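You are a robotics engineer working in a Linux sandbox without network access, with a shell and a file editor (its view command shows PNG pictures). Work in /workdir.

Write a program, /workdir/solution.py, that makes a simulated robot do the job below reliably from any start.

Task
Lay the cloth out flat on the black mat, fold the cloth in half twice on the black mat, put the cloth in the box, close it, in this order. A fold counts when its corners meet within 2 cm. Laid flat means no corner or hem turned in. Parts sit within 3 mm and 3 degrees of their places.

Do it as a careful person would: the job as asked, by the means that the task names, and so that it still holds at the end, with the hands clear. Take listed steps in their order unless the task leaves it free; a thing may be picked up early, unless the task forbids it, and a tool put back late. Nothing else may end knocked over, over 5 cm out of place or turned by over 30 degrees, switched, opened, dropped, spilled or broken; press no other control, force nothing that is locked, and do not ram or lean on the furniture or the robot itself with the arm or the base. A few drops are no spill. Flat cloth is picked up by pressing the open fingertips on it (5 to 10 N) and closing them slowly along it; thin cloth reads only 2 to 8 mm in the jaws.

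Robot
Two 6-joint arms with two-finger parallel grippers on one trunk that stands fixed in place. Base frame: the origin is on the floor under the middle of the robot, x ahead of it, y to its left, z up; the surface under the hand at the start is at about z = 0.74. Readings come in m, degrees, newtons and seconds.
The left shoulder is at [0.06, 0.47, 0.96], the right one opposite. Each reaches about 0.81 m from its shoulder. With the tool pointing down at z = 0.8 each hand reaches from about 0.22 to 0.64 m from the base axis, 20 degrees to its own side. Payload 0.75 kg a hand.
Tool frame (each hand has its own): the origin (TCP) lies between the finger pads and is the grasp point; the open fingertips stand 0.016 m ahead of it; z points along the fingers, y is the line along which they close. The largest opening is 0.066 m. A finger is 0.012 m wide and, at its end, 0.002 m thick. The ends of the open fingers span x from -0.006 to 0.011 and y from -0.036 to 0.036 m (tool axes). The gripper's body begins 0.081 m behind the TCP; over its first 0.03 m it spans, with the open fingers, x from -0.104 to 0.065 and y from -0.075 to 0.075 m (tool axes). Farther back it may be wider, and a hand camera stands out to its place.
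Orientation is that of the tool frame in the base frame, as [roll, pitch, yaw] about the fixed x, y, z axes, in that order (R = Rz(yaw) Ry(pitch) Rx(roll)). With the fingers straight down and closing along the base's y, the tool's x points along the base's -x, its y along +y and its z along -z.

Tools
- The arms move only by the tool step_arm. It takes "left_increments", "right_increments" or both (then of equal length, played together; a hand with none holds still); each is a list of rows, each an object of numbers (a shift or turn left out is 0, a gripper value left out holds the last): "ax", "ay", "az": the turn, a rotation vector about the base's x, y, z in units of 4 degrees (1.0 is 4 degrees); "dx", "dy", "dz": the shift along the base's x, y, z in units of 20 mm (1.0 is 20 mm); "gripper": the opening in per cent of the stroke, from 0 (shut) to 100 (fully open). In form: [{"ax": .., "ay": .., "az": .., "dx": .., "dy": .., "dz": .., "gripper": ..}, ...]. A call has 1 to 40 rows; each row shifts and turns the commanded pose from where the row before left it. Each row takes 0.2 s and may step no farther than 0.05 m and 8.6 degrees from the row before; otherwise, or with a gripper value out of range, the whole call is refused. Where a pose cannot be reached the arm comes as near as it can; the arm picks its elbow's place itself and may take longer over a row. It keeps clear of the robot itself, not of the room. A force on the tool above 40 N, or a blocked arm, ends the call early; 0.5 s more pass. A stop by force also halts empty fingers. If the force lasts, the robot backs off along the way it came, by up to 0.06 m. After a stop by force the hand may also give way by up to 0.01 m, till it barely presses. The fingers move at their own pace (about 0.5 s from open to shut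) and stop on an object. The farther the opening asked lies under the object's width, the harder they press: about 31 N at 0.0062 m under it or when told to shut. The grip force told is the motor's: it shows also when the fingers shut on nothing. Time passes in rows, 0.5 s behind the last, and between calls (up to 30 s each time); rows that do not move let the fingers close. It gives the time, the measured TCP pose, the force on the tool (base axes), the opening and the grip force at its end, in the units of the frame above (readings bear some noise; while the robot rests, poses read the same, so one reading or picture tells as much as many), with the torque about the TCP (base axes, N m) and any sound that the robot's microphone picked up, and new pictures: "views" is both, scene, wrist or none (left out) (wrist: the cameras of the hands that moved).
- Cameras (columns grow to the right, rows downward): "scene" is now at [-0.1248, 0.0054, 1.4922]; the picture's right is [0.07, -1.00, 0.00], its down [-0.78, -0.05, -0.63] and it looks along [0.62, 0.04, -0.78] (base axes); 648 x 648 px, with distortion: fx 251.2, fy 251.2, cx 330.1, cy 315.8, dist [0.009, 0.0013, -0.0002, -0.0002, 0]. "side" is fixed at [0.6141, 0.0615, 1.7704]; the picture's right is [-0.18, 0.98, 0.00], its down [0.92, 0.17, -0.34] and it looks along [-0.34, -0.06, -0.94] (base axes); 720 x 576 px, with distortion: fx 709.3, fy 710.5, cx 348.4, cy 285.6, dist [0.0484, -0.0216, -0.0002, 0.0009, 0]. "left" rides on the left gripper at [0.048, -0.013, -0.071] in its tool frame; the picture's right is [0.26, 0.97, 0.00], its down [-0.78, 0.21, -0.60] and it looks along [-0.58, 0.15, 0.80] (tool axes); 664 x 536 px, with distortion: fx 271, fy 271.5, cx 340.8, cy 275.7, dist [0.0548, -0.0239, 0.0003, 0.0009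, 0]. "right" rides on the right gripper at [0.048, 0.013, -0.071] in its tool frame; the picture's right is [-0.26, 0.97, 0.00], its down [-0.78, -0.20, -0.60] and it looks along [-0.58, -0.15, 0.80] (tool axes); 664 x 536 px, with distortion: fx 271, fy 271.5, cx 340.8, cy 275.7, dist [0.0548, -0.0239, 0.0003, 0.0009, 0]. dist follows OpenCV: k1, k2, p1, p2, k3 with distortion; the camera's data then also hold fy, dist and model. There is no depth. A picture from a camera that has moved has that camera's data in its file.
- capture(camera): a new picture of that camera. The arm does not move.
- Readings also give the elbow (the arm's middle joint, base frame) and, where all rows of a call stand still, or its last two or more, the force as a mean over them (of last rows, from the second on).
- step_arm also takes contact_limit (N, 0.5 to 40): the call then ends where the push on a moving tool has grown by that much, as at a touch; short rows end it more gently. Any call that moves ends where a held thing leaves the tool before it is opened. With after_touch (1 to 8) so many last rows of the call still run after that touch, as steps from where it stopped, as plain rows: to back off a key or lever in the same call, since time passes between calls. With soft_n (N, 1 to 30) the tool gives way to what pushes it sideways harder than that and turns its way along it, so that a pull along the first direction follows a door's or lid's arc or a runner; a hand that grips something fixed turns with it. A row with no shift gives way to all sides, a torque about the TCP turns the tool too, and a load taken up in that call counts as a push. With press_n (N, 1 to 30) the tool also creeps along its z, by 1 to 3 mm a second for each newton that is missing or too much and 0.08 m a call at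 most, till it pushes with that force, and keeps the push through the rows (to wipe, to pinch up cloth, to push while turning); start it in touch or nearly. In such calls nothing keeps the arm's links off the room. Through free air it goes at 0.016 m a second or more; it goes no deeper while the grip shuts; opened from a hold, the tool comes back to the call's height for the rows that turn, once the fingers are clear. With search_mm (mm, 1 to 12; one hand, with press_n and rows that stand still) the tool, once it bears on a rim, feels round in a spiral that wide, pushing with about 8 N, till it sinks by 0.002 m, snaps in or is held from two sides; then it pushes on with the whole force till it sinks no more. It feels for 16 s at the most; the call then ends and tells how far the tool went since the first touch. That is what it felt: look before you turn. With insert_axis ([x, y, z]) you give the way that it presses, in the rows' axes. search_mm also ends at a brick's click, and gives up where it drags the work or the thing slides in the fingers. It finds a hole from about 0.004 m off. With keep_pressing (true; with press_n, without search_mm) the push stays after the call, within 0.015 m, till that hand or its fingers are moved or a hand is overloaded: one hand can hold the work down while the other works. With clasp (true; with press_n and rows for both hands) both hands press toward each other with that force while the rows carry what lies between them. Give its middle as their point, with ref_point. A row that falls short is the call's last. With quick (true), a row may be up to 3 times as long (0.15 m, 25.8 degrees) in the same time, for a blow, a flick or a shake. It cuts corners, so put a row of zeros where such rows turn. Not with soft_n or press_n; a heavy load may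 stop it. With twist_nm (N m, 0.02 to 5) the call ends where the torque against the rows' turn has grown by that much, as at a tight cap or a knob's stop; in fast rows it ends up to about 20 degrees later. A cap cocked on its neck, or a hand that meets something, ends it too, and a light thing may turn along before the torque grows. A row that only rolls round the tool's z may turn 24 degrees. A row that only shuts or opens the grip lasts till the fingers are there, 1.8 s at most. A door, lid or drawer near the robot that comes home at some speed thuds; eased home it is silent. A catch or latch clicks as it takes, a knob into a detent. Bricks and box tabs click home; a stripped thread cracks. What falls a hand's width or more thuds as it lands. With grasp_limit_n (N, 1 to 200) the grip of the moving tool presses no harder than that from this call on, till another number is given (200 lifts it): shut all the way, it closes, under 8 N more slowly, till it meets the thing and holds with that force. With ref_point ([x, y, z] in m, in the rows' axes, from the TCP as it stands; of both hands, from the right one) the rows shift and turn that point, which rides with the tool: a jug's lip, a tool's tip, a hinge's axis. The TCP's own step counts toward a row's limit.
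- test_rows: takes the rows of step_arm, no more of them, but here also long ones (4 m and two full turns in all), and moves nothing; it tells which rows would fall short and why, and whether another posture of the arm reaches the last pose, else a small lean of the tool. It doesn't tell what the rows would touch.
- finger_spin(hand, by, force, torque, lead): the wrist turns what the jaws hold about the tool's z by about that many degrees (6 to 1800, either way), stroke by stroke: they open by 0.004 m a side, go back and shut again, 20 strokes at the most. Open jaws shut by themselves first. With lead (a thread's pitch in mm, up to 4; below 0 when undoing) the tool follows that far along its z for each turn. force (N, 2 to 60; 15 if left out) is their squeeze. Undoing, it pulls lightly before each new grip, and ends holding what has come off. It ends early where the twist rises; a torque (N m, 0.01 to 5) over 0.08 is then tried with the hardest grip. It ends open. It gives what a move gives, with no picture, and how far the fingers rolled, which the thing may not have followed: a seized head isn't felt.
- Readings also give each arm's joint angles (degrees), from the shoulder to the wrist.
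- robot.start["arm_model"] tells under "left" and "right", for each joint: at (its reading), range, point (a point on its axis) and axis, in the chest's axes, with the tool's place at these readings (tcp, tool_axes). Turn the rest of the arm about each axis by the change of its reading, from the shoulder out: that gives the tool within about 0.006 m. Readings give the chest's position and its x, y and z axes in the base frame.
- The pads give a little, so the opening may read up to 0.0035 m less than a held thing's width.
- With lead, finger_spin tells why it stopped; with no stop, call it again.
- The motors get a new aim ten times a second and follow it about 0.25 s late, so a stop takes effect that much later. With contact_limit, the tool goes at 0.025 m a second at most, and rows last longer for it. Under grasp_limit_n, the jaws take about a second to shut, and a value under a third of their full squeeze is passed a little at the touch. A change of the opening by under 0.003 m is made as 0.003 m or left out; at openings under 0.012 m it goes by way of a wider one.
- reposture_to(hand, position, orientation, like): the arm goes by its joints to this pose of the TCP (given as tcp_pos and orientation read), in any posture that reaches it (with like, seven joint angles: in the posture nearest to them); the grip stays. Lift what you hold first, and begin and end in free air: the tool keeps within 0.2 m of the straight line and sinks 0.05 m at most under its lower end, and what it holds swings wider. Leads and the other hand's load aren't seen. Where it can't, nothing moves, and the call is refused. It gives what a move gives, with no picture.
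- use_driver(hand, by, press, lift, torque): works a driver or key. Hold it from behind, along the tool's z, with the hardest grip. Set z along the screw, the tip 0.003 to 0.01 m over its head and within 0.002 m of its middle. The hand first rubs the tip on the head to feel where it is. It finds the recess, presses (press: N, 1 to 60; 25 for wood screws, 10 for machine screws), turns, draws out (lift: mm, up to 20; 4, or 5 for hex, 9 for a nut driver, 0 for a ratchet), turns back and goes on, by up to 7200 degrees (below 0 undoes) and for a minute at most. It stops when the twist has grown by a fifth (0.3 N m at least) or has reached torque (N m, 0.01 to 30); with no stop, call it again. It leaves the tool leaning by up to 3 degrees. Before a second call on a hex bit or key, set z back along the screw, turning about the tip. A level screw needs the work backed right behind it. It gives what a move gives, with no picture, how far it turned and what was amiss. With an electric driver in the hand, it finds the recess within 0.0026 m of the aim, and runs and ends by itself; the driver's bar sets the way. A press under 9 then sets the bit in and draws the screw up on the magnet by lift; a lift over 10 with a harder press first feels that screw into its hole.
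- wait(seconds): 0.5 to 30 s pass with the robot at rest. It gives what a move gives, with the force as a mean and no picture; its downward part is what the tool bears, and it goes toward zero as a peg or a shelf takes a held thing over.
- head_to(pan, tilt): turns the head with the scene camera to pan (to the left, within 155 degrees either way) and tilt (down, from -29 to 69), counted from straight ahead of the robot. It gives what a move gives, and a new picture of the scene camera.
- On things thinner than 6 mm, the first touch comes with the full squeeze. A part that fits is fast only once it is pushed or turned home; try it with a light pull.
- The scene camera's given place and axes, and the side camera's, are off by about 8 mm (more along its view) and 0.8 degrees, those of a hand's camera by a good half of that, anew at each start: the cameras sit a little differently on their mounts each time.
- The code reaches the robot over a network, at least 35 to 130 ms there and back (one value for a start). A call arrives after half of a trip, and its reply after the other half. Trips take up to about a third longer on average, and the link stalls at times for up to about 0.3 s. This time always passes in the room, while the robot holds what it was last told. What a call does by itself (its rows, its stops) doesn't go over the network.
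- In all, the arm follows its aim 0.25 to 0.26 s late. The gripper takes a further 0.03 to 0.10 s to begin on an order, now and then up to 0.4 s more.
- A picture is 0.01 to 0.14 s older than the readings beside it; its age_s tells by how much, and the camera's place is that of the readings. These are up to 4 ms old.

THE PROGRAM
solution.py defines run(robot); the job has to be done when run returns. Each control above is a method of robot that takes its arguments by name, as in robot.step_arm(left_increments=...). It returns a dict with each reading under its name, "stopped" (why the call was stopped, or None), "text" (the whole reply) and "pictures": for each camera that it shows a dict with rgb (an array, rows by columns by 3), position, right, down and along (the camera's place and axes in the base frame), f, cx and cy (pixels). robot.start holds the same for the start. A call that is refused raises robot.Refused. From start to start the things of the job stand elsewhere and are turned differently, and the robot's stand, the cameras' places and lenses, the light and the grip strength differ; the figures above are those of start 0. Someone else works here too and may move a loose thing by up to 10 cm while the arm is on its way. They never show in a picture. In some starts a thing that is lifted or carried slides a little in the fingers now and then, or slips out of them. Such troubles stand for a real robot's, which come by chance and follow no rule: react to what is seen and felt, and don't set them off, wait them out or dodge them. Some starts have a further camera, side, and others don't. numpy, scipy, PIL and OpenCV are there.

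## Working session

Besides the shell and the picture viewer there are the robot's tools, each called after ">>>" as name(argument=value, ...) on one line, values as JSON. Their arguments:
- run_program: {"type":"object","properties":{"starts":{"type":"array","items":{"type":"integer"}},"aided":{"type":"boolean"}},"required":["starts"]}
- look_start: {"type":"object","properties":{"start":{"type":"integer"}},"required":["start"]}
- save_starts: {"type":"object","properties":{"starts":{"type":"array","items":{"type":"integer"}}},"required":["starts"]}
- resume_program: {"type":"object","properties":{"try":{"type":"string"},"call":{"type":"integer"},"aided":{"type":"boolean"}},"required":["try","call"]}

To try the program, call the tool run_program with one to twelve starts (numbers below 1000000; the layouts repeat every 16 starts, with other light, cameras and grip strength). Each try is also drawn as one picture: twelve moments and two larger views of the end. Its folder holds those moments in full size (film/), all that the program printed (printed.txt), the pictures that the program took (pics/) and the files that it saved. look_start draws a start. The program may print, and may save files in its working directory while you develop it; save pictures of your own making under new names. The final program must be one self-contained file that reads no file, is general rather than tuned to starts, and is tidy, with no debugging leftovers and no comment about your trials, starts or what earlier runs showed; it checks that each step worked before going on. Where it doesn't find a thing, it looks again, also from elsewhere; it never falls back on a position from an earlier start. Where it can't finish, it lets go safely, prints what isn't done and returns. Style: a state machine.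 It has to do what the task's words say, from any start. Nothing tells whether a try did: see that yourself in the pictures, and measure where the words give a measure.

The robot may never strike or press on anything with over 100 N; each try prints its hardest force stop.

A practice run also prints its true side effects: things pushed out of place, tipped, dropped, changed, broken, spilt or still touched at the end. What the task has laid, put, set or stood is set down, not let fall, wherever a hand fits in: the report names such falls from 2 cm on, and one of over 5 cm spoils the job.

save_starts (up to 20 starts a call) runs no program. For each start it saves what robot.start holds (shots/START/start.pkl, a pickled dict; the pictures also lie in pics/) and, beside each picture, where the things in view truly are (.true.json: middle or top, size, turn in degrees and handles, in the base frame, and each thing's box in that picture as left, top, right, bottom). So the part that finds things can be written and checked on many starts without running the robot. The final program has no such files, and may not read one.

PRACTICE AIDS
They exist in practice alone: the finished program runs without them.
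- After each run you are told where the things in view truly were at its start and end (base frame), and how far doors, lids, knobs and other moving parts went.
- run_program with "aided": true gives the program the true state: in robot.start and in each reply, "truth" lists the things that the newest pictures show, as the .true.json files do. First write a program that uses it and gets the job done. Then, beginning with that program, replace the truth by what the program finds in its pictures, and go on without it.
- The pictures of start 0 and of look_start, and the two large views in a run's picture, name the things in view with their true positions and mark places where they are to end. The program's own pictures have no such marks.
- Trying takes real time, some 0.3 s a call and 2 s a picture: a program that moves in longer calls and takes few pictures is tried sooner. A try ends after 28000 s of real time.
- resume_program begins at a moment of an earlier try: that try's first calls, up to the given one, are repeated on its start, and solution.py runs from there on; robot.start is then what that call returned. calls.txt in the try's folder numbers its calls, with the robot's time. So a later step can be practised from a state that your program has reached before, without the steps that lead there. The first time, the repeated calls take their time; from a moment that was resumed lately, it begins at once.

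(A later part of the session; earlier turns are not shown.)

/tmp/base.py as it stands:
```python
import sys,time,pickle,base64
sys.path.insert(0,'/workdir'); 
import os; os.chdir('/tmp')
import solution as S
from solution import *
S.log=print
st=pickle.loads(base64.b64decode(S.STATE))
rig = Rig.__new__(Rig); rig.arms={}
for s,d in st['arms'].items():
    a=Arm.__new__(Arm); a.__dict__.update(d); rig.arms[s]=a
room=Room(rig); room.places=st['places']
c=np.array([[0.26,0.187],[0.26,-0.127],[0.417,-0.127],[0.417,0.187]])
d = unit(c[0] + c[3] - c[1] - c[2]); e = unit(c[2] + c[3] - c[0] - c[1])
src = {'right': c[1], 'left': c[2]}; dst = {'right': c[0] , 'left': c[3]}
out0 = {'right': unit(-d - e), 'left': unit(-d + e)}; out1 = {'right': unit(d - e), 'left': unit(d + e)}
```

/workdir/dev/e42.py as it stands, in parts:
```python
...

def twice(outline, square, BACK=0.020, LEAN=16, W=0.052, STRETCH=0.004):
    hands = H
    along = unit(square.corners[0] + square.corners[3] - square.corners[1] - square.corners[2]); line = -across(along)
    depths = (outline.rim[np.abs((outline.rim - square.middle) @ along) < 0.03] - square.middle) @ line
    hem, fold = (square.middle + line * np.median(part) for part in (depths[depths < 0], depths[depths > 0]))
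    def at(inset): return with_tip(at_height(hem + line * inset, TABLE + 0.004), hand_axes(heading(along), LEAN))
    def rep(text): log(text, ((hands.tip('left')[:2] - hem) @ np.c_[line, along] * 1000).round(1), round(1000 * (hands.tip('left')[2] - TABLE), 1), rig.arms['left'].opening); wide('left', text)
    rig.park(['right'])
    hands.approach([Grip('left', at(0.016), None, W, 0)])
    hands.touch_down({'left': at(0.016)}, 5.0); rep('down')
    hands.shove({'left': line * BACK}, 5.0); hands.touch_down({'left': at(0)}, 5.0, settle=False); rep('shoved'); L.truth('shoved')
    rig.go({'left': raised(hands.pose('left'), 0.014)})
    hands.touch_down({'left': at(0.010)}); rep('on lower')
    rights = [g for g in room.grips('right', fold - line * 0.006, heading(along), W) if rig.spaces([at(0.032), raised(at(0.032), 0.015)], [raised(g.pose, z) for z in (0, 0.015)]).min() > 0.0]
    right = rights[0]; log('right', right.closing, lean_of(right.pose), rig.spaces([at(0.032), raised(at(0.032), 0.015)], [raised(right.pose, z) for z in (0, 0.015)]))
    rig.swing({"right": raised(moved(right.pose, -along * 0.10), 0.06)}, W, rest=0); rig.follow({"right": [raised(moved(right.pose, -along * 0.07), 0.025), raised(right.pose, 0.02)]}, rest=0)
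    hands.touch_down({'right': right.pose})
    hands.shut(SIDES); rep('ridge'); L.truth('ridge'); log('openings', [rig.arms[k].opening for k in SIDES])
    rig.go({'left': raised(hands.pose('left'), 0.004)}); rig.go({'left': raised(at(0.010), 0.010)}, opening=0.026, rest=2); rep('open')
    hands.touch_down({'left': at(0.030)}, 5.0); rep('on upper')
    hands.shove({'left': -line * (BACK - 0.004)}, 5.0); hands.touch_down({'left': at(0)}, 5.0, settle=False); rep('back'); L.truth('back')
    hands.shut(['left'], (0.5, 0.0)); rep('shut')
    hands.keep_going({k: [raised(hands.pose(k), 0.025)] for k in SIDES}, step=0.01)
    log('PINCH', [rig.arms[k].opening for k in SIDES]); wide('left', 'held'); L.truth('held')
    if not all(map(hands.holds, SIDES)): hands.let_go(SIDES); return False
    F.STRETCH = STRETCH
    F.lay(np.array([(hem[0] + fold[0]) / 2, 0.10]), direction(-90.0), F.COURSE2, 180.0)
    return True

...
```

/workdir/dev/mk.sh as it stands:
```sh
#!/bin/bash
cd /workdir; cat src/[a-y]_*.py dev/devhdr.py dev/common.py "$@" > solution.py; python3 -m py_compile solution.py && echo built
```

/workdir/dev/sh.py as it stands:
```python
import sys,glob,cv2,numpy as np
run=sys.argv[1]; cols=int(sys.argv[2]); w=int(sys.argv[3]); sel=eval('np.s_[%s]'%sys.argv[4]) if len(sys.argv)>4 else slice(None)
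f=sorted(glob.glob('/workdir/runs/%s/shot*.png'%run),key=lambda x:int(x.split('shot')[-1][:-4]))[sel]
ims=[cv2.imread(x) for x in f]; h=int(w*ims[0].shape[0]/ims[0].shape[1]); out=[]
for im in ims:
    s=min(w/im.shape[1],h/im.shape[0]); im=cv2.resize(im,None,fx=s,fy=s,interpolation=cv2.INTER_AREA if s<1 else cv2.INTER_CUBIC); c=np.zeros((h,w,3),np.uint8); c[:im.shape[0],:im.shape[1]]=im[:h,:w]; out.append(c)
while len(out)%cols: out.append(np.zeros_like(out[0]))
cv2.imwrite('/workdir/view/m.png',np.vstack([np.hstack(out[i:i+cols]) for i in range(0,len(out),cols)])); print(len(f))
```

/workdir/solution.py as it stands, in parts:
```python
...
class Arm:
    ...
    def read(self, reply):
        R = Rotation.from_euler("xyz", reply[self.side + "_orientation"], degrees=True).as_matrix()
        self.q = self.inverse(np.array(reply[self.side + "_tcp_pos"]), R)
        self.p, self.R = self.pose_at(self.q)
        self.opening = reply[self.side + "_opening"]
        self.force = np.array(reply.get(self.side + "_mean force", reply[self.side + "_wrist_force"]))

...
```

```bash
cd /workdir; cat src/d_room.py src/e_sight.py
```

```text
# ---------------------------------------------------------------- room for the hands

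def hand_outline():
    """Points on the gripper's rail, motor, camera and wrist, in the tool frame."""
    parts = (((-0.030, 0.028), np.linspace(-0.076, 0.076, 9), (-0.066, -0.105)),
             (np.linspace(-0.108, -0.03, 5), (-0.026, 0.026), (-0.092, -0.14)),
             ((0.035, 0.064), (-0.026, 0.0, 0.026), (-0.060,)),
             ((-0.035, 0.035), (-0.035, 0.035), (-0.16, -0.22)))
    return np.array([(x, y, z) for xs, ys, zs in parts for x in xs for y in ys for z in zs])


class Room:
    """What stands round the cloth, and hand poses that keep clear of it."""
    HAND = hand_outline()
    FIXTURES = (((-0.33, 0.0, 0.0), (0.5, 2.0), 0.835),      # the robot's own stand
                ((1.32, 0.0, 0.0), (0.5, 2.0), 2.0),         # the wall behind the table
                ((0.5, 1.10, 0.0), (2.0, 0.5), 2.0),         # the wall at its left
                ((0.85, 0.55, 0.0), (0.21, 0.22), 0.89))     # what is stored in their corner

    def __init__(self, rig):
        self.rig = rig
        self.places = {}

    def obstacles(self, without=()):
        solids = list(self.FIXTURES)
        if "box" in self.places and "box" not in without:
            solids.append((self.places["box"], (BOX_HALF, BOX_HALF), TABLE + BOX_HEIGHT))
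        if "lid" in self.places and "lid" not in without:
            solids.append((self.places["lid"], (BOX_HALF, BOX_HALF), TABLE + LID_PLATE[1]))
            solids.append((self.places["lid"], (0.03, 0.009), TABLE + LID_HEIGHT))
        return solids

    def gaps(self, points, without=()):
        """Distance of each point from the nearest obstacle; below zero inside it."""
        gaps = []
        for place, half, top in self.obstacles(without):
            u = direction(place[2])
            d = points[:, :2] - np.asarray(place[:2])
            out = np.c_[np.abs(d @ u) - half[0], np.abs(d @ across(u)) - half[1], points[:, 2] - top]
            gaps.append(np.linalg.norm(np.maximum(out, 0), axis=1) + np.minimum(out.max(1), 0))
        return np.min(gaps, axis=0)

    def floor_gaps(self, points, without=()):
        """The same for points (x, y) on the mat."""
        points = np.asarray(points, float).reshape(-1, 2)
        return self.gaps(np.c_[points, np.full(len(points), TABLE - 1.0)], without)

    def clearance(self, p, R, opening=0.0, without=()):
        body = p + self.HAND @ R.T
        fingers = p + np.vstack([finger_points(opening, 1), finger_points(opening, -1)]) @ R.T
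        return min(self.gaps(np.vstack([body, fingers]), without).min(), body[:, 2].min() - TABLE)

    def grips(self, side, point, closing, opening, leeway=0, height=TABLE, without=()):
        """Ways to set both fingertips down round this point, the easiest first.

        They close along the heading `closing`, give or take `leeway` degrees.
        """
        arm, found = self.rig.arms[side], []
        ahead = self.natural(side, point, None)
        for off in range(-leeway, leeway + 1, 15):
            for flip in (0.0, 180.0):
                line = ahead + wrap(closing + off + flip - ahead)
                for lean in range(-42, 43, 6):
                    tip = at_height(point, height + 0.007 * abs(math.sin(math.radians(lean))))
                    pose = with_tip(tip, hand_axes(line, lean))
                    if min(arm.margin(*raised(pose, rise)) for rise in (0.0, 0.06)) > 2.5 and self.clearance(*pose, opening, without) > 0.006:
                        found.append(Grip(side, pose, line, opening, abs(lean) + 0.6 * abs(off) + abs(line - ahead) / 15))
        return sorted(found, key=lambda grip: grip.cost)

    def together(self, lefts, rights, gap):
        """The easiest two of these grips that leave room for each other, or None."""
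        if not (lefts and rights):
            return None
        lefts, rights = lefts[:40], rights[:40]
        spaces = self.rig.spaces([grip.pose for grip in lefts], [grip.pose for grip in rights])
        costs = np.where(spaces > gap, np.hypot.outer([grip.cost for grip in lefts], [grip.cost for grip in rights]), np.inf)
        a, b = np.unravel_index(costs.argmin(), costs.shape)
        return [lefts[a], rights[b]] if np.isfinite(costs[a, b]) else None

    def strain(self, poses, without=()):
        """By how many degrees and millimetres these poses come too near to each limit."""
        arms, broken = self.rig.arms, []
        for side, pose in poses.items():
            broken += arms[side].strain(*pose) + [1000 * (0.009 - self.clearance(*pose, without=without))]
        left, right = ([poses.get(side, (arms[side].p, arms[side].R))] for side in SIDES)
        return np.maximum(broken + [1000 * (0.014 - self.rig.spaces(left, right)[0, 0])], 0.0)

    def bend(self, wanted, last, without=()):
        """Poses with the fingertips where they are wanted, turned no more than reach and room demand."""
        def poses(x):
            return {side: with_tip(tip_of(wanted[side]), turn(w) @ last[side][1]) for side, w in zip(wanted, x.reshape(-1, 3))}

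        def errors(x):
            trial = poses(x)
            turns = [turn_vector(trial[side][1] @ wanted[side][1].T) for side in wanted]
            return np.r_[np.ravel(turns), 0.7 * x, 20.0 * self.strain(trial, without)]

        x = np.ravel([turn_vector(wanted[side][1] @ last[side][1].T) for side in wanted])
        if np.abs(x).max() > 15.0 or self.strain(wanted, without).any():
            x = least_squares(errors, np.zeros(len(x)), x_scale=10.0, ftol=1e-3, max_nfev=25).x
        if self.strain(poses(x), without).max() > 3.0:
            raise Trouble("the hands have no room or reach")
        return poses(x)

    def natural(self, side, point, closing):
        """Of the two headings along a closing line, the one that turns the wrist less."""
        ahead = heading(np.asarray(point)[:2] - self.rig.arms[side].shoulder[:2]) + 90.0
        return ahead if closing is None else ahead + wrap(closing - ahead, 180.0)


def lean_of(pose):
    return math.degrees(math.acos(min(1.0, -pose[1][2, 2])))


def raised(pose, height):
    return pose[0] + UP * height, pose[1]


def moved(pose, shift):
    return pose[0] + at_height(shift, 0.0), pose[1]


def tip_of(pose):
    return pose[0] + pose[1] @ [0.002, 0.0, TIP]


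def with_tip(tip, R):
    return tip - R @ [0.002, 0.0, TIP], R


def leaned(R, towards, degrees):
    """Tool axes turned so that the fingers point more to the given side."""
    return turn(at_height(-across(towards) * degrees, 0.0)) @ R


def tilted(pose, towards, rise, opening):
    """The pose with the finger on the given side higher than the other by `rise`."""
    sine = min(0.2, rise / (opening + 0.002))
    return with_tip(tip_of(pose) + UP * sine * (opening + 0.002) / 2, leaned(pose[1], towards, math.degrees(math.asin(sine))))


class Grip:
    """Where and how one hand sets its open fingers down."""

    def __init__(self, side, pose, closing, opening, cost):
        self.side, self.pose, self.closing, self.opening, self.cost = side, pose, closing, opening, cost
        self.inward = None        # for a grip over an edge: towards the finger that rests on the cloth

    def closed_to(self, opening):
        """The pose at this opening; over an edge, the inner finger stays and the outer one sweeps the mat."""
        if self.inward is None:
            return self.pose
        return tilted(moved(self.pose, self.inward * (self.opening - opening) / 2), self.inward, 0.003, opening)

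# ---------------------------------------------------------------- the cloth in pictures

def yellowness(view):
    """Above zero on the cloth, below zero elsewhere."""
    if not hasattr(view, "yellow"):
        red, green, blue = cv2.GaussianBlur(balanced(view), (0, 0), 0.7).transpose(2, 0, 1)
        strength = red - blue - 0.25 * red - 0.28
        hue = 8.0 * (green - blue - 0.6 * (red - blue))
        view.yellow = np.clip(np.minimum(strength, hue), -0.5, 0.5)
    return view.yellow


class Outline:
    """The cloth's outline on the mat: what every view that sees a spot takes for cloth."""
    CELL = 0.002
    ORIGIN = np.array([0.14, -0.64])
    SHAPE = (360, 630)

    def __init__(self, views, height=0.002):
        cells = np.indices(self.SHAPE).reshape(2, -1).T
        points = np.c_[self.ORIGIN + cells * self.CELL, np.full(len(cells), TABLE + height)]
        score = np.full(len(cells), np.inf)
        for view in views:
            values, seen = sample(view, yellowness(view), points)
            score = np.where(seen, np.minimum(score, values), score)
        self.views = views
        self.seen = np.isfinite(score).reshape(self.SHAPE)
        mask = ndimage.binary_closing(self.seen & (score.reshape(self.SHAPE) > 0), iterations=1)
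        labels, count = ndimage.label(mask)
        self.mask = ndimage.binary_fill_holes(labels == 1 + np.argmax(np.bincount(labels.ravel(), minlength=2)[1:]))
        self.area = float(self.mask.sum()) * self.CELL ** 2
        self.points = self.ORIGIN + np.argwhere(self.mask) * self.CELL
        self.middle = self.points.mean(0) if self.area else None
        self.rim = self.trace_rim() if self.area else None

    def cells(self, points):
        return tuple(np.clip(np.round((points - self.ORIGIN) / self.CELL).astype(int), 0, np.array(self.SHAPE) - 1).T)

    def seen_at(self, points):
        return self.seen[self.cells(points)]

    def covers(self, points):
        return self.mask[self.cells(points)]

    def trace_rim(self):
        """The outline as points one cell apart, counter-clockwise."""
        rim = max(cv2.findContours(self.mask.astype(np.uint8), cv2.RETR_EXTERNAL, cv2.CHAIN_APPROX_NONE)[0], key=len)
        rim = ndimage.gaussian_filter1d(self.ORIGIN + rim[:, 0, ::-1] * self.CELL, 1.0, axis=0, mode="wrap")
        closed = np.vstack([rim, rim[:1]])
        way = np.r_[0, np.cumsum(np.linalg.norm(np.diff(closed, axis=0), axis=1))]
        steps = np.arange(0, max(way[-1], self.CELL), self.CELL)
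        rim = np.c_[np.interp(steps, way, closed[:, 0]), np.interp(steps, way, closed[:, 1])]
        return rim if (rim[:, 0] * np.roll(rim[:, 1], -1) - rim[:, 1] * np.roll(rim[:, 0], -1)).sum() > 0 else rim[::-1]

    def angles(self, span):
        """The inner angle at each rim point between the points `span` before and behind it."""
        k = round(span / self.CELL)
        ahead, back = np.roll(self.rim, -k, axis=0) - self.rim, np.roll(self.rim, k, axis=0) - self.rim
        start = np.degrees(np.arctan2(ahead[:, 1], ahead[:, 0]))
        angle = (np.degrees(np.arctan2(back[:, 1], back[:, 0])) - start) % 360
        return angle, start + angle / 2

    def tips(self):
        """Places where the outline sticks out, each with how little it looks like a free corner."""
        (fine, _), (middle, inward), (wide, _) = self.angles(0.010), self.angles(0.026), self.angles(0.046)
        sharp = 0.6 * fine + 0.4 * middle
        found = []
        for i in np.flatnonzero((sharp == ndimage.minimum_filter1d(sharp, 25, mode="wrap")) & (middle < 150)):
            bow = 0.0
            for way in (1, -1):
                side = self.rim[(i + way * np.arange(2, 24)) % len(self.rim)]
                bow += np.abs((side - side[0]) @ across(unit(side[-1] - side[0]))).max()
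            doubt = abs(middle[i] - 88) / 25 + abs(wide[i] - 85) / 30 + max(0.0, fine[i] - 105) / 15 + bow / 0.008
            found.append(Tip(i, self.rim[i], -direction(inward[i]), doubt))
        return sorted(found, key=lambda tip: tip.doubt)

    def corners(self):
        """Where the lines of the four edges meet: near left, near right, far right, far left."""
        corners = cv2.boxPoints(cv2.minAreaRect(self.points.astype(np.float32))).astype(float)
        for reach in (0.03, 0.012, 0.006):
            lines = []
            for a, b in zip(corners, np.roll(corners, -1, axis=0)):
                u = unit(b - a)
                share = (self.rim - a) @ u / max(norm(b - a), 1e-6)
                edge = self.rim[(np.abs(share - 0.5) < 0.35) & (np.abs((self.rim - a) @ across(u)) < reach)]
                line = cv2.fitLine(edge.astype(np.float32), cv2.DIST_HUBER, 0.002, 1e-4, 1e-4).ravel() if len(edge) > 5 else np.r_[u, a]
                lines.append(line.astype(float) if abs(line[:2] @ u) > 0.9 else np.r_[u, a])
            corners = np.array([a[2:] + a[:2] * np.linalg.lstsq(np.c_[a[:2], -b[:2]], b[2:] - a[2:], rcond=None)[0][0]
                                for a, b in zip(np.roll(lines, 1, axis=0), lines)])
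        if across(corners[1] - corners[0]) @ (corners[2] - corners[1]) < 0:
            corners = corners[::-1]
        return np.roll(corners, -int(np.argmin((corners + np.roll(corners, -1, axis=0))[:, 0])), axis=0)


class Square:
    """An outline measured as a four-sided shape."""

    def __init__(self, outline):
        self.corners = corners = outline.corners()
        self.middle = corners.mean(0)
        self.sides = np.linalg.norm(np.roll(corners, -1, axis=0) - corners, axis=1)         # near, right, far, left
        self.outward = np.array([unit(unit(c - a) + unit(c - b)) for a, c, b in zip(np.roll(corners, 1, axis=0), corners, np.roll(corners, -1, axis=0))])
        self.skew = abs(norm(corners[0] - corners[2]) - norm(corners[1] - corners[3]))
        self.share = outline.area / CLOTH ** 2
        self.blunt = np.array([np.linalg.norm(outline.rim - corner, axis=1).min() for corner in corners])
        ring = corners.astype(np.float32)
        inner = outline.rim[np.linalg.norm(outline.rim[:, None] - corners, axis=2).min(1) > 0.05]
        self.ragged = max((abs(cv2.pointPolygonTest(ring, tuple(map(float, point)), True)) for point in inner[::2]), default=1.0)
        log('SQUARE', (self.sides * 1000).round(), 'skew %.0f share %.3f ragged %.0f' % (self.skew * 1000, self.share, self.ragged * 1000), 'blunt', (self.blunt * 1000).round())  #dev


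class Tip:
    def __init__(self, index, point, outward, doubt):
        self.index, self.point, self.outward, self.doubt = index, point, outward, doubt


# ---------------------------------------------------------------- looking round

class Eyes:
    """Takes the cameras to where they see a thing, and keeps the room's places up to date."""
    HEAD = (0.0, 45.0)

    def __init__(self, rig, room):
        self.rig, self.room = rig, room

    def viewpoint(self, side, target, distance, roll=0.0, least=0, beyond=-1.0):
        """The most upright free pose that shows the target from at least `beyond` to the hand's own side."""
        for lean in range(least, 70, 4):
            pose = self.rig.viewpoint(side, target, distance, lean, roll)
            if self.rig.arms[side].margin(*pose) > 2.0 and self.room.clearance(*pose) > 0.02 and pose[0][1] * SIGN[side] > beyond:
                return pose
        return None

    def views_from(self, poses):
        poses = {side: pose for side, pose in poses.items() if pose}
        if poses:
            self.rig.swing(poses, rest=2)
        return [self.rig.look(side) for side in poses]

    def turn_head(self, pan, tilt):
        self.rig.take(self.rig.robot.head_to(pan=pan, tilt=tilt))

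    def lookouts(self):
        """Views of the whole table: from the head first, then from elsewhere."""
        self.rig.park(opening=0.0)
        yield self.rig.look("scene")
        for pan in (25.0, -25.0):
            self.turn_head(pan, self.HEAD[1] + 8.0)
            view = self.rig.look("scene")
            self.turn_head(*self.HEAD)
            yield view
        for y in (0.35, 0.12):
            yield from self.views_from({side: self.viewpoint(side, at_height((0.48, y * SIGN[side]), TABLE), 0.45, beyond=0.12) for side in SIDES})

    def search(self, kind, foot=TABLE):
        """Rough place of the lid or the box."""
        for view in self.lookouts():
            place = search_block(view, kind, foot)
            if place is not None:
                place, agreeing = fit_place([view], kind, place, (8, 4) if view.q is None else (30, 12, 5), foot)
                if agreeing:
                    return place
        raise Trouble("the %s is nowhere to be seen" % kind)

    def survey(self):
        """Finds box and lid, and calibrates arms and cameras on their outlines."""
        rig = self.rig
        self.turn_head(*self.HEAD)
        for _ in range(3):
            places = {kind: self.search(kind) for kind in NEAREST_HAND}
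            targets = {side: at_height(places[kind], TABLE + 0.02) for kind, side in NEAREST_HAND.items()}
            kinds = {side: kind for kind, side in NEAREST_HAND.items()}
            scene = rig.look("scene")
            sightings = [(kind, scene) for kind in places]
            for distance, lean, roll in ((0.42, 35, 0), (0.34, 20, 65), (0.30, -8, 40), (0.36, 5, -20), (0.33, 20, -70), (0.27, 10, 0)):
                poses = {side: self.viewpoint(side, targets[side], distance, roll * SIGN[side], lean) for side in SIDES}
                sightings += [(kinds[view.name], view) for view in self.views_from(poses)]
            for side in SIDES:
                rig.park()
                for distance, roll in ((0.36, 0), (0.32, 50), (0.32, -50)):
                    pose = self.viewpoint(side, targets[OTHER[side]], distance, roll)
                    sightings += [(kinds[OTHER[side]], view) for view in self.views_from({side: pose})]
            rig.park()
            places, agrees = calibrate(rig, sightings, places)
            log('SURVEY', places, np.array(agrees) * 1)  #dev
            own = [[agree for (kind, view), agree in zip(sightings, agrees) if view.name == side and kind == kinds[side]] for side in SIDES]
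            if all(agrees[:2]) and all(len(flags) >= 4 and sum(flags) >= len(flags) - 1 for flags in own):
                self.room.places = places
                return
        raise Trouble("the cameras do not agree on box and lid")

    def find(self, kind, side, foot=TABLE):
        """Place of the lid (with its handle's heading) or the box, as this hand's camera sees it."""
        place = self.room.places[kind]
        for attempt in range(4):
            if attempt:
                place = self.search(kind, foot)
            self.rig.park([OTHER[side]])
            views = []
            for distance, roll in ((0.33, 40.0), (0.30, -30.0)):
                views += self.views_from({side: self.viewpoint(side, at_height(place, foot + 0.02), distance, roll + 10.0 * attempt)})
            if not views:
                continue
            place, agreeing = fit_place(views, kind, place, (16, 7, 4), foot)
            log('FIND', kind, side, place, agreeing)  #dev
            if agreeing >= 38 * len(views):
                if kind == "lid":
                    place[2] = handle_heading(views, place, foot)
                self.room.places[kind] = place
                return place
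        raise Trouble("the %s cannot be made out" % kind)

    def watch(self, view):
        """Notices where box or lid have been moved."""
        for kind, place in self.room.places.items():
            if view.q is None and fit_place([view], kind, place, (4,))[1] < 25:
                found = search_block(view, kind)
                log('WATCH', kind, place, found)  #dev
                if found is not None:
                    self.room.places[kind] = fit_place([view], kind, found, (8, 4))[0]

    def cloth(self, height=0.002):
        """The cloth's outline, from two to four views of the hands' cameras."""
        for view in self.lookouts():
            rough = Outline([view], 0.01)
            if rough.area > 0.004:
                self.watch(view)
                break
        else:
            raise Trouble("the cloth is nowhere to be seen")
        low, high = rough.points.min(0), rough.points.max(0)
        middle, reach = (low + high) / 2, max(0.04, (high[0] - low[0]) / 2 - 0.07)
        views = []
        for ahead in (-reach - 0.02, reach - 0.02) if norm(high - low) > 0.26 or rough.area < 0.02 else (-0.05,):
            poses = {}
            for side in SIDES:
                target = at_height(middle + [ahead, 0.03 * SIGN[side]], TABLE)
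                roll = 0.8 * heading(target - self.rig.arms[side].shoulder)
                poses[side] = self.viewpoint(side, target, 0.42, roll, beyond=middle[1] * SIGN[side] + 0.11)
            views += self.views_from(poses)
        outline = Outline(views, height)
        if (outline.seen_at(rough.points)).mean() < 0.99:
            outline = Outline(views + [view], height)
        if outline.area < 0.003:
            raise Trouble("the cloth cannot be made out")
        JOB.record(outline)  #dev
        return outline
```

```bash
cd /workdir; cat src/g_box.py src/g_spread.py dev/common.py dev/mkm.sh dev/res
```

```text
# ---------------------------------------------------------------- box and lid

def taken_along(pose, place, goal, rise=0.0):
    """The pose of a hand once it has taken a thing from one place (x, y, yaw) to another."""
    Z = rot_z(goal[2] - place[2])
    return at_height(goal, rise) + Z @ (pose[0] - at_height(place, 0.0)), Z @ pose[1]


class Mover:
    """Slides the box by a wall and carries the lid by its handle."""
    HANDLE = (0.013, 0.022)       # openings of the jaws on the lid's handle
    WALL = (0.0012, 0.009)        # and on the wall of the box
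    SEAT = BOX_HEIGHT - LID_PLATE[0]

    def __init__(self, rig, room, eyes):
        self.rig, self.room, self.eyes = rig, room, eyes

    def jaws(self, side, opening):
        self.rig.play({side: [(self.rig.arms[side].goal, opening, 0.0)] * 4}, contact=True)

    def holds(self, side, openings):
        return openings[0] < self.rig.arms[side].opening < openings[1]

    def plan(self, grips, place, goals, rise=0.0):
        """The easiest grip, and the goal, with which the thing can be taken all the way."""
        options = [(grip.cost + abs(goal[2] - place[2]) / 12, grip, goal) for grip in grips for goal in goals]
        for _, grip, goal in sorted(options, key=lambda option: option[0]):
            arm = self.rig.arms[grip.side]
            way = [taken_along(grip.pose, place, place + (goal - place) * t, rise) for t in np.linspace(0, 1, 13)]
            joints = np.array([arm.joints_for(*pose) for pose in way])
            if min(arm.margin(*pose) for pose in way) > 1.5 and np.abs(np.diff(joints, axis=0)).max() < 90.0:
                return grip, goal
        raise Trouble("no grip takes it all the way")

    def grasp(self, grip, openings):
        """Shuts the jaws on what lies under the grip; False, with the hand clear again, if it is not there."""
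        rig, side = self.rig, grip.side
        rig.swing({side: raised(grip.pose, 0.11)}, grip.opening, rest=0)
        rig.go({side: raised(grip.pose, 0.035)})
        if rig.settle({side: grip.pose}, step=0.008, tries=2) and norm(rig.arms[side].p - grip.pose[0]) < 0.006:
            self.jaws(side, max(0.0, openings[0] - 0.005))
            log('  GRASP', side, rig.arms[side].opening, (rig.arms[side].p - grip.pose[0]) * 1000)  #dev
            if self.holds(side, openings):
                return True
        self.release(side, grip.opening)
        return False

    def release(self, side, opening):
        arm = self.rig.arms[side]
        self.jaws(side, opening)
        self.rig.follow({side: [raised((arm.p, arm.R), 0.03), raised((arm.p, arm.R), 0.11)]}, step=0.02, rest=0)

    def slide_box(self, spot):
        """One go at sliding the box to this spot."""
        box = self.eyes.find("box", "left")
        outward = max((direction(box[2] + 90.0 * k) for k in range(4)), key=lambda way: way @ (spot - box[:2]))
        grips = self.room.grips("left", box[:2] + outward * (BOX_HALF - 0.0025), heading(outward), 0.035,
                                height=TABLE + BOX_HEIGHT - 0.02, without=("box",))
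        grip, goal = self.plan(grips, box, [np.r_[spot, box[2]]])
        if self.grasp(grip, self.WALL):
            end = taken_along(grip.pose, box, goal)
            self.rig.follow({"left": [raised(grip.pose, 0.003), raised(end, 0.003), end]}, step=0.015, contact=True)
            self.release("left", 0.03)
            self.room.places["box"] = goal

    def take_lid(self, side, goals, foot=TABLE, rise=0.0):
        """Grasps the handle; returns the lid's place, the grip and the goal it suits, or None."""
        lid = self.eyes.find("lid", side, foot)
        grips = self.room.grips(side, lid, lid[2] + 90.0, 0.05, height=foot + LID_PLATE[1] + 0.005, without=("lid",))
        if not grips:
            return self.draw_lid(side, lid)
        goals = [np.r_[goal[:2], lid[2] + wrap(goal[2] - lid[2]) + extra] for goal in goals for extra in (-360.0, 0.0, 360.0)]
        grip, goal = self.plan(grips, lid, goals, rise)
        return (lid, grip, goal) if self.grasp(grip, self.HANDLE) else None

    def draw_lid(self, side, lid):
        """Draws a lid that lies too far off for a level grip nearer, with the jaws loosely round its handle."""
        rig = self.rig
        wanted = {side: with_tip(at_height(lid, TABLE + LID_PLATE[1] + 0.014), hand_axes(self.room.natural(side, lid, lid[2] + 90.0)))}
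        pose = self.room.bend(wanted, wanted, without=("lid",))[side]
        shift = unit(rig.arms[side].shoulder[:2] - lid[:2]) * 0.08
        rig.swing(self.room.bend({side: raised(pose, 0.10)}, {side: pose}), 0.05, rest=0)
        if rig.follow({side: [raised(pose, 0.035), pose]}, step=0.01):
            self.jaws(side, 0.026)
            rig.go({side: moved(pose, shift)}, step=0.012, contact=True)
            self.room.places["lid"] = lid + np.r_[shift, 0.0]
        self.release(side, 0.05)

    def move_lid(self, side, goals):
        """One go at setting the lid down at one of these places on the mat."""
        taken = self.take_lid(side, goals)
        if taken:
            lid, grip, goal = taken
            way = [taken_along(grip.pose, lid, lid + (goal - lid) * t, 0.016) for t in np.linspace(0, 1, 5)]
            if self.rig.follow({side: way}, step=0.02):
                self.rig.go({side: taken_along(grip.pose, lid, goal)}, step=0.006, contact=True)
                self.room.places["lid"] = goal
            self.release(side, grip.opening)

    def close_box(self):
        """One go at setting the lid on the box."""
        rig, arm = self.rig, self.rig.arms["left"]
        box = self.eyes.find("box", "left")
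        taken = self.take_lid("left", [box + [0.0, 0.0, 90.0 * k] for k in range(4)], rise=BOX_HEIGHT)
        if not taken:
            return
        lid, grip, goal = taken
        held = arm.p.copy(), arm.R.copy()
        rig.follow({"left": [taken_along(held, lid, lid + (goal - lid) * t, BOX_HEIGHT + 0.018) for t in np.linspace(0, 1, 5)]}, step=0.018)
        seat = taken_along(held, lid, goal, self.SEAT)
        rig.settle({"left": raised(seat, 0.016)}, within=0.0007, tries=4)
        log('  OVER', (arm.p - seat[0]) * 1000, turn_vector(arm.R @ seat[1].T), arm.opening, JOB.get('box lid'), JOB.get('cloth box')); JOB.dump([rig.look('left'), rig.look('scene')], 'over')  #dev
        rig.go({"left": raised(seat, -0.002)}, step=0.003, contact=True)
        log('  SEAT', (arm.p - seat[0]) * 1000, turn_vector(arm.R @ seat[1].T), arm.force, JOB.get('box lid'), JOB.get('cloth box'))  #dev
        self.release("left", grip.opening)
        self.room.places["lid"] = goal

# ---------------------------------------------------------------- spreading

class Spreader:
    """Takes the cloth by two corners, lets it hang between the hands and lays it down trailing."""
    LANE = -0.005                 # y of the laid cloth's middle
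    NEAR, FAR = 0.275, 0.56       # x of the hands at the end of a lay towards or away from the robot
    INSET, OPENING = 0.018, 0.050
    COMB, TUCK, SLOPE = 0.004, 0.004, ((0.024, 0.010), (0.008, 0.007), (0.0, 0.002))

    def __init__(self, rig, room, eyes, hands):
        self.rig, self.room, self.eyes, self.hands = rig, room, eyes, hands
        self.held = []            # where the corners that were held last have been laid
        self.chance = np.random.default_rng(0)

    def corner_grips(self, side, tip):
        """One finger comes down beyond the tip and draws the cloth against the other."""
        return self.room.grips(side, tip.point - tip.outward * self.INSET, heading(tip.outward), self.OPENING, leeway=30)

    def choose(self, outline):
        """The tips to take, by hand, and the grips for them; corners that hung free are the safest."""
        tips = outline.tips()[:8]
        wide = outline.area > 0.6 * CLOTH ** 2
        doubts = [tip.doubt + self.chance.normal(0.0, 0.2) + (2.0 if wide else 3.5) * any(norm(tip.point - p) < 0.07 for p in self.held) for tip in tips]
        grips = [{side: self.corner_grips(side, tip) for side in SIDES} for tip in tips]
        pairs = []
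        for a, left in enumerate(tips):
            for b, right in enumerate(tips):
                gap = norm(left.point - right.point)
                if gap > 0.08 and (left.point - right.point)[1] > -0.3 * gap:
                    short = 50 * max(0.0, 0.29 - gap) if wide else 10 * max(0.0, 0.24 - gap)
                    pairs.append((doubts[a] + doubts[b] + 60 * max(0.0, gap - 0.33) + short, a, b))
        pairs.sort()
        for cost, a, b in pairs:
            both = self.room.together(grips[a]["left"], grips[b]["right"], 0.04)
            if both and cost < pairs[0][0] + 4.0:
                return {"left": tips[a], "right": tips[b]}, both
        single = [(doubt + options[side][0].cost / 30 - 8.0 * SIGN[side] * (tip.point - outline.middle)[1], k, side)
                  for k, (tip, doubt, options) in enumerate(zip(tips, doubts, grips)) for side in SIDES if options[side]]
        if not single:
            raise Trouble("the cloth is out of reach")
        _, k, side = min(single)
        return {side: tips[k]}, grips[k][side][:1]

    def step(self, outline):
        """One go at opening the cloth further."""
        tips, grips = self.choose(outline)
        JOB.chosen(tips, grips)  #dev
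        if len(grips) == 1:
            self.rig.park([OTHER[grips[0].side]])
        self.hands.approach(grips)
        if not self.hands.pinch(grips, lift=0.02):
            self.hands.let_go(list(tips))
        elif len(grips) == 1:
            self.draw_out(grips[0].side)
        else:
            line = tips["left"].point - tips["right"].point
            self.lay(tips, 1.0 if (outline.middle - tips["left"].point) @ across(line) > 0 else -1.0)

    def draw_out(self, side):
        """Draws one held corner to the near side of its own hand."""
        hands = self.hands
        end = np.array([0.30, self.LANE + 0.16 * SIGN[side]])
        hands.carry({side: [(point, hands.closing(side)) for point in (at_height(hands.tip(side), 0.86), at_height(end, 0.80), at_height(end, 0.755))]})
        hands.let_go([side])
        self.held = []

    def lay(self, tips, way):
        """Lays the cloth with the hands going away from the robot (way 1) or towards it (way -1)."""
        hands = self.hands
        outward = {side: direction(SIGN[side] * (90.0 - 45.0 * way)) for side in SIDES}
        first = {side: hands.closing(side) for side in SIDES}
        twist = {side: wrap(heading(outward[side]) - heading(tips[side].outward)) for side in SIDES}
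        closing = {side: first[side] + twist[side] for side in SIDES}
        span = max(min(hands.span(), 0.17), hands.span() - 0.03)
        start, end = 0.42 - 0.05 * way, self.FAR if way > 0 else self.NEAR
        line, middle = hands.tip("left") - hands.tip("right"), (hands.tip("left") + hands.tip("right")) / 2
        ways = {side: [(at_height(hands.tip(side), 0.84), first[side])] for side in SIDES}
        for t in np.linspace(0.25, 1.0, 4):
            point = at_height(middle[:2] + t * (np.array([start, self.LANE]) - middle[:2]), 0.84 + 0.23 * t)
            half = direction(heading(line) + t * wrap(90.0 - heading(line))) * span / 2
            for side in SIDES:
                ways[side].append((point + at_height(half, 0.0) * SIGN[side], first[side] + twist[side] * t))
        hands.carry(ways)
        span = hands.stretch(0.40)
        JOB.hung(span)  #dev
        span = min(span - 0.010, 0.38)
        way_down = ((0.32, 1.07), (0.29, 1.0), (0.13, 0.83), (0.04, 0.775), (0.0, 0.752))
        hands.carry({side: [((end - way * back, self.LANE + SIGN[side] * span / 2, z), closing[side]) for back, z in way_down] for side in SIDES})
        self.held = [hands.tip(side)[:2] for side in SIDES]
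        hands.let_go(SIDES)

    def comb(self, square, indices):
        """Strokes tips that stand up or lie over the cloth outwards, with a finger that barely clears it."""
        hands, routes = self.hands, {}
        for k in indices:
            side, out = square_side(k), square.outward[k]
            grips = self.room.grips(side, square.corners[k] + out * 0.020, heading(out), 0.03, leeway=15)
            if grips:
                end = raised(tilted(grips[0].pose, out, 0.006, 0.03), self.COMB)
                routes[side] = [moved(end, -out * 0.06), end]
        if routes:
            hands.approach([Grip(side, route[0], None, 0.03, 0.0) for side, route in routes.items()])
            self.rig.settle({side: route[0] for side, route in routes.items()}, step=0.012, tries=2)
            JOB.tips('comb', routes)  #dev
            hands.skim(routes)
            JOB.tips('combed', routes)  #dev
            hands.lift_off(list(routes))

    def untuck(self, square, indices):
        """Presses tips that curl under from outside onto the mat and draws them out."""
        hands, routes, shifts = self.hands, {}, {}
        for k in indices:
            side, out = square_side(k), square.outward[k]
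            grips = self.room.grips(side, square.corners[k] - out * (square.blunt[k] + self.TUCK), heading(out), 0.0, leeway=15)
            if grips:
                routes[side] = [raised(moved(grips[0].pose, out * back), height) for back, height in self.SLOPE]
                shifts[side] = out * (square.blunt[k] + self.TUCK)
        if routes:
            hands.approach([Grip(side, route[0], None, 0.0, 0.0) for side, route in routes.items()])
            self.rig.settle({side: route[0] for side, route in routes.items()}, step=0.012, tries=2)
            JOB.tips('untuck', routes)  #dev
            hands.skim(routes, 0.004)
            poses = {side: route[-1] for side, route in routes.items()}
            hands.touch_down(poses, 5.0, settle=False)
            JOB.tips('pressed', routes)  #dev
            hands.drag(poses, shifts, 5.0)
            hands.lift_off(list(routes))


def square_side(corner):
    """The hand for a corner: near left, near right, far right or far left."""
    return "left" if corner in (0, 3) else "right"

def save_state(rig, room, tag='state', extra=None):
    arms = {}
    for s, a in rig.arms.items():
        d = dict(a.__dict__); d['lens'] = {k: v for k, v in a.lens.items() if k != 'rgb'}; arms[s] = d
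    pickle.dump(dict(arms=arms, scene=rig.scene_error, places=room.places, extra=extra, t=rig.reply['time']), open(tag + '.pkl', 'wb'))
    log('SAVED', tag, 'time', rig.reply['time'])

def load_state(robot):
    import base64
    global WHICH
    WHICH = min(STATES, key=lambda k: abs(STATES[k][0] - robot.start['time'])); log('STATE', WHICH, robot.start['time'])
    st = pickle.loads(base64.b64decode(STATES[WHICH][1]))
    rig = Rig.__new__(Rig); rig.robot = robot; rig.arms = {}; rig.scene_error = st['scene']; rig.stopped = ''
    for s, d in st['arms'].items():
        a = Arm.__new__(Arm); a.__dict__.update(d); rig.arms[s] = a
    rig.take(robot.wait(seconds=0.5))
    for a in rig.arms.values(): a.rebase()
    room = Room(rig); room.places = st['places']
    return rig, room, st['extra']

def topview(view, centre, half=0.06, px=400, z=0.742):
    g = np.stack(np.meshgrid(np.linspace(half, -half, px), np.linspace(half, -half, px), indexing='ij'), -1).reshape(-1, 2) + np.asarray(centre)[:2]
    v, seen = sample(view, view.rgb, np.c_[g, np.full(len(g), z)])
    return (v * seen[:, None]).reshape(px, px, 3)[..., ::-1].astype(np.uint8).copy()

SHOTS = []
def shot(im, text=''):
    im = im.copy(); cv2.putText(im, text, (4, 18), 0, 0.6, (0, 0, 255), 2); SHOTS.append(im); cv2.imwrite('shot%02d.png' % len(SHOTS), im)
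def mosaic(views,c,half=0.21,px=420,z=0.743):
    g=np.stack(np.meshgrid(np.linspace(half,-half,px),np.linspace(half,-half,px),indexing='ij'),-1).reshape(-1,2)+c
    P=np.c_[g,np.full(len(g),z)]; best=np.full(len(g),1e9); out=np.zeros((len(g),3))
    for v in views:
        im=balanced(v); val,seen=sample(v,im,P); gain=2.9/np.median(im[yellowness(v)>0.3][:,0]) if (yellowness(v)>0.3).sum()>50 else 1
        cost=np.linalg.norm(P[:,:2]-v.C[:2],axis=1)+(5 if v.name=='scene' else 0); cost[~seen]=1e9
        k=cost<best; out[k]=val[k]*gain; best[k]=cost[k]
    return np.clip(out*72,0,255).reshape(px,px,3)[...,::-1].astype(np.uint8).copy(), lambda p:(int((half-(p[1]-c[1]))/(2*half)*px),int((half-(p[0]-c[0]))/(2*half)*px))

class Lab:
    def __init__(s, rig, room):
        s.rig, s.room = rig, room; s.n = 0; s.t = None; s.oc = np.zeros((4, 3)); s.text = ''
        s.aided = 'truth' in rig.robot.start
    def get(s, name):
        if not s.aided: return None
        for cam in ('side', 'scene'):
            try: t = thing(s.rig.robot.capture(camera=cam), name)
            except s.rig.robot.Refused: continue
            if t: return t
    def truth(s, text=''):
        t = s.t = s.get('cloth')
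        if not t: return
        s.oc = oc = np.array(t['own_corners'])
        log('TRUTH', text, 't=%.0f' % s.rig.reply['time'], 'open', t['lies_open'], 'top', t['top_z'], 'sides', [round(1000 * norm(oc[i] - oc[i - 1])) for i in range(4)], 'max', round(1000 * max(norm(a - b) for a in oc for b in oc)), t['own_corners'])
        return oc
    def dump(s, views, tag='snap', **more):
        s.n += 1
        pickle.dump(dict(views=[{k: v for k, v in w.__dict__.items() if k not in ('relative', 'yellow')} for w in views], truth=s.t, places=s.room.places, text=s.text, **more), open('%s%02d.pkl' % (tag, s.n), 'wb'))
    def record(s, o):
        s.truth('look %d %s' % (s.n + 1, s.text)); s.dump(o.views)
        lo, hi = o.points.min(0), o.points.max(0)
        im, s.px = mosaic(o.views, (lo + hi) / 2, max(0.14, (hi - lo).max() / 2 + 0.03), 480)
        if s.t:
            for i, p in enumerate(s.oc): cv2.circle(im, s.px(p), 2, (0, 0, 255), -1); cv2.putText(im, str(i), (s.px(p)[0] + 4 + 9 * (i % 2), s.px(p)[1] + 12 * (i // 2)), 0, 0.45, (255, 255, 255), 1)
        shot(im, '%d %s %.2f' % (s.n, s.text, s.t['lies_open'] if s.t else -1)); s.last = len(SHOTS)
    def mark(s, points, colour=(0, 255, 0)):
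        im = SHOTS[s.last - 1]
        for p in points: cv2.circle(im, s.px(p), 9, colour, 2)
        cv2.imwrite('shot%02d.png' % s.last, im)
    def label(s, p):
        d = np.linalg.norm(s.oc[:, :2] - p, axis=1); return 'c%d/%dmm' % (d.argmin(), 1000 * d.min())
    def chosen(s, tips, grips):
        log('CHOSEN', [(k, s.label(t.point), round(t.doubt, 1)) for k, t in tips.items()], [(round(g.closing), round(lean_of(g.pose)), round(g.cost)) for g in grips]); s.mark([t.point for t in tips.values()])
    def hung(s, span):
        log('SPAN', round(span, 3), [s.rig.arms[k].opening for k in SIDES])
    def side_shot(s, text):
        shot(s.rig.look('scene').rgb[130:430, 190:490, ::-1].repeat(2, 0).repeat(2, 1), text)
    def close_up(s, side, text):
        a = s.rig.arms[side]; v = s.rig.look(side); u = v.project(tip_of((a.p, a.R)))[0].astype(int)
        shot(cv2.resize(v.rgb[u[1] - 150:u[1] + 150, u[0] - 150:u[0] + 150, ::-1], None, fx=1.6, fy=1.6), text)

def _tips(s, text, routes):
    s.truth(text + ' ' + str({k: tip_of(s.rig.arms[k].pose_at(s.rig.arms[k].q)).round(4).tolist() for k in routes}))
    for k in routes: s.close_up(k, text)
Lab.tips = _tips
def corner_report(o, sq, text):
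    if not JOB.t: return
    rows = []
    for k in range(4):
        i = int(np.linalg.norm(JOB.oc[:, :2] - sq.corners[k], axis=1).argmin()); d = sq.corners[k] - JOB.oc[i, :2]
        rows.append('k%d=c%d in%.0f lat%.0f z%.0f b%.0f' % (k, i, 1000 * d @ sq.outward[k], 1000 * d @ across(sq.outward[k]), 1000 * (JOB.oc[i, 2] - TABLE), 1000 * sq.blunt[k]))
    log('CORNERS', text, ' | '.join(rows))
    ims = [mosaic(o.views, p - u * 0.025, 0.05, 240)[0] for p, u in zip(sq.corners, sq.outward)]
    shot(np.vstack([np.hstack([ims[3], ims[2]]), np.hstack([ims[0], ims[1]])]), text)
#!/bin/bash
# mkm.sh "RUN:TAG RUN:TAG" files...
cd /workdir; list=$1; shift
python3 - <<P
import base64,pickle,re
S={}
for it in "$list".split():
    run,tag=it.split(':'); b=open('runs/%s/%s.pkl'%(run,tag),'rb').read(); t=pickle.loads(b)['t']; S[it]=(t,base64.b64encode(b).decode())
    print(it,[l.split()[0] for l in open('runs/%s/calls.txt'%run) if re.search(r'\b%s\b'%re.escape('%.1f'%t),l[:60])])
open('dev/_state.py','w').write('STATES=%r\n'%S)
P
dev/mk.sh dev/_state.py "$@"
#!/bin/bash
cd /workdir; for r in "$@"; do for d in runs/${r}_*; do echo "== $d"; grep -vE "^TRUTH look|^STATE|^SAVED" $d/log.txt | cut -c1-${W:-250}; done; done
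```

```bash
cd /workdir; sed -i 's/LEAN=16, W/LEAN=28, W/' dev/e42.py; dev/mkm.sh "059_start13:f1 059_start24:f1 059_start0:f1" dev/base.py dev/e42.py; python3 -c "import ast;ast.parse(open('solution.py').read())"
```

```text
059_start13:f1 ['262', '263']
059_start24:f1 ['217']
059_start0:f1 ['360']
built
```

>>> resume_program(try="059_start13", call=263, aided=true)

```text
start 13: the program ran to its end; ended at 451 s after 64 calls; force stops 0; side effects: none; picture: runs/069_start13/film.png
truly, at the start (base frame, m): cloth middle [0.499, -0.037, 0.764], its own corners [[0.409, 0.034, 0.741], [0.478, -0.05, 0.741], [0.505, -0.149, 0.741], [0.538, 0.042, 0.741]], 21% lying open; black mat top [0.533, -0.02, 0.74], turned -90.0 degrees; box top [0.517, 0.269, 0.744], turned -167.0 degrees; cloth box middle [0.517, 0.269, 0.77], turned -167.0 degrees; box lid middle [0.633, -0.274, 0.759], turned 101.0 degrees
truly, at the end (base frame, m): cloth middle [0.362, -0.028, 0.743], its own corners [[0.294, 0.131, 0.741], [0.297, -0.184, 0.741], [0.295, -0.186, 0.742], [0.289, 0.12, 0.743]], 50% lying open; black mat top [0.533, -0.02, 0.74], turned -90.0 degrees; box top [0.401, 0.377, 0.744], turned -167.0 degrees; cloth box middle [0.401, 0.377, 0.77], turned -167.0 degrees; box lid middle [0.353, -0.469, 0.759], turned 89.0 degrees
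```

```bash
cd /workdir; dev/res 069; python3 dev/sh.py 069_start13 4 400 1:13
```

```text
== runs/069_start13
SQUARE [312. 162. 304. 159.] skew 3 share 0.507 ragged 7 blunt [ 7. 12.  4.  4.]
down [16.3 -0.6] 7.6 0.0522
shoved [36.3 -1.5] 7.8 0.0522
TRUTH shoved t=406 open 0.5 top 0.757 sides [11, 314, 4, 305] max 314 [[0.292, 0.131, 0.741], [0.296, -0.183, 0.741], [0.292, -0.183, 0.742], [0.286, 0.122, 0.743]]
on lower [ 4.  -3.3] 5.3 0.0525
right 90.69793118867051 6.000000000000026 [[0.0248 0.0252]
 [0.0147 0.0239]]
   STOP t=423 stopped in row 2 (right hand): the held thing left the tool; the commanded pose is now the measured one
ridge [ 2.9 -1.3] 5.0 0.0289
TRUTH ridge t=423 open 0.48 top 0.775 sides [9, 316, 3, 305] max 316 [[0.294, 0.131, 0.741], [0.298, -0.185, 0.741], [0.299, -0.183, 0.743], [0.295, 0.122, 0.743]]
openings [0.0289, 0.0274]
open [10.7  0.9] 14.9 0.0255
on upper [30.6 -0.7] 7.9 0.0255
back [14.5 -0.1] 7.8 0.0255
TRUTH back t=439 open 0.5 top 0.753 sides [8, 316, 2, 310] max 318 [[0.294, 0.131, 0.741], [0.297, -0.185, 0.741], [0.296, -0.187, 0.742], [0.293, 0.123, 0.743]]
shut [12.2 -0.8] 7.6 0.0
   STOP t=446 stopped in row 4 (left hand): the held thing left the tool; the commanded pose is now the measured one
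PINCH [0.0, 0.0292]
TRUTH held t=448 open 0.5 top 0.754 sides [12, 315, 3, 306] max 317 [[0.294, 0.131, 0.741], [0.297, -0.184, 0.741], [0.295, -0.186, 0.742], [0.289, 0.12, 0.743]]
9
```

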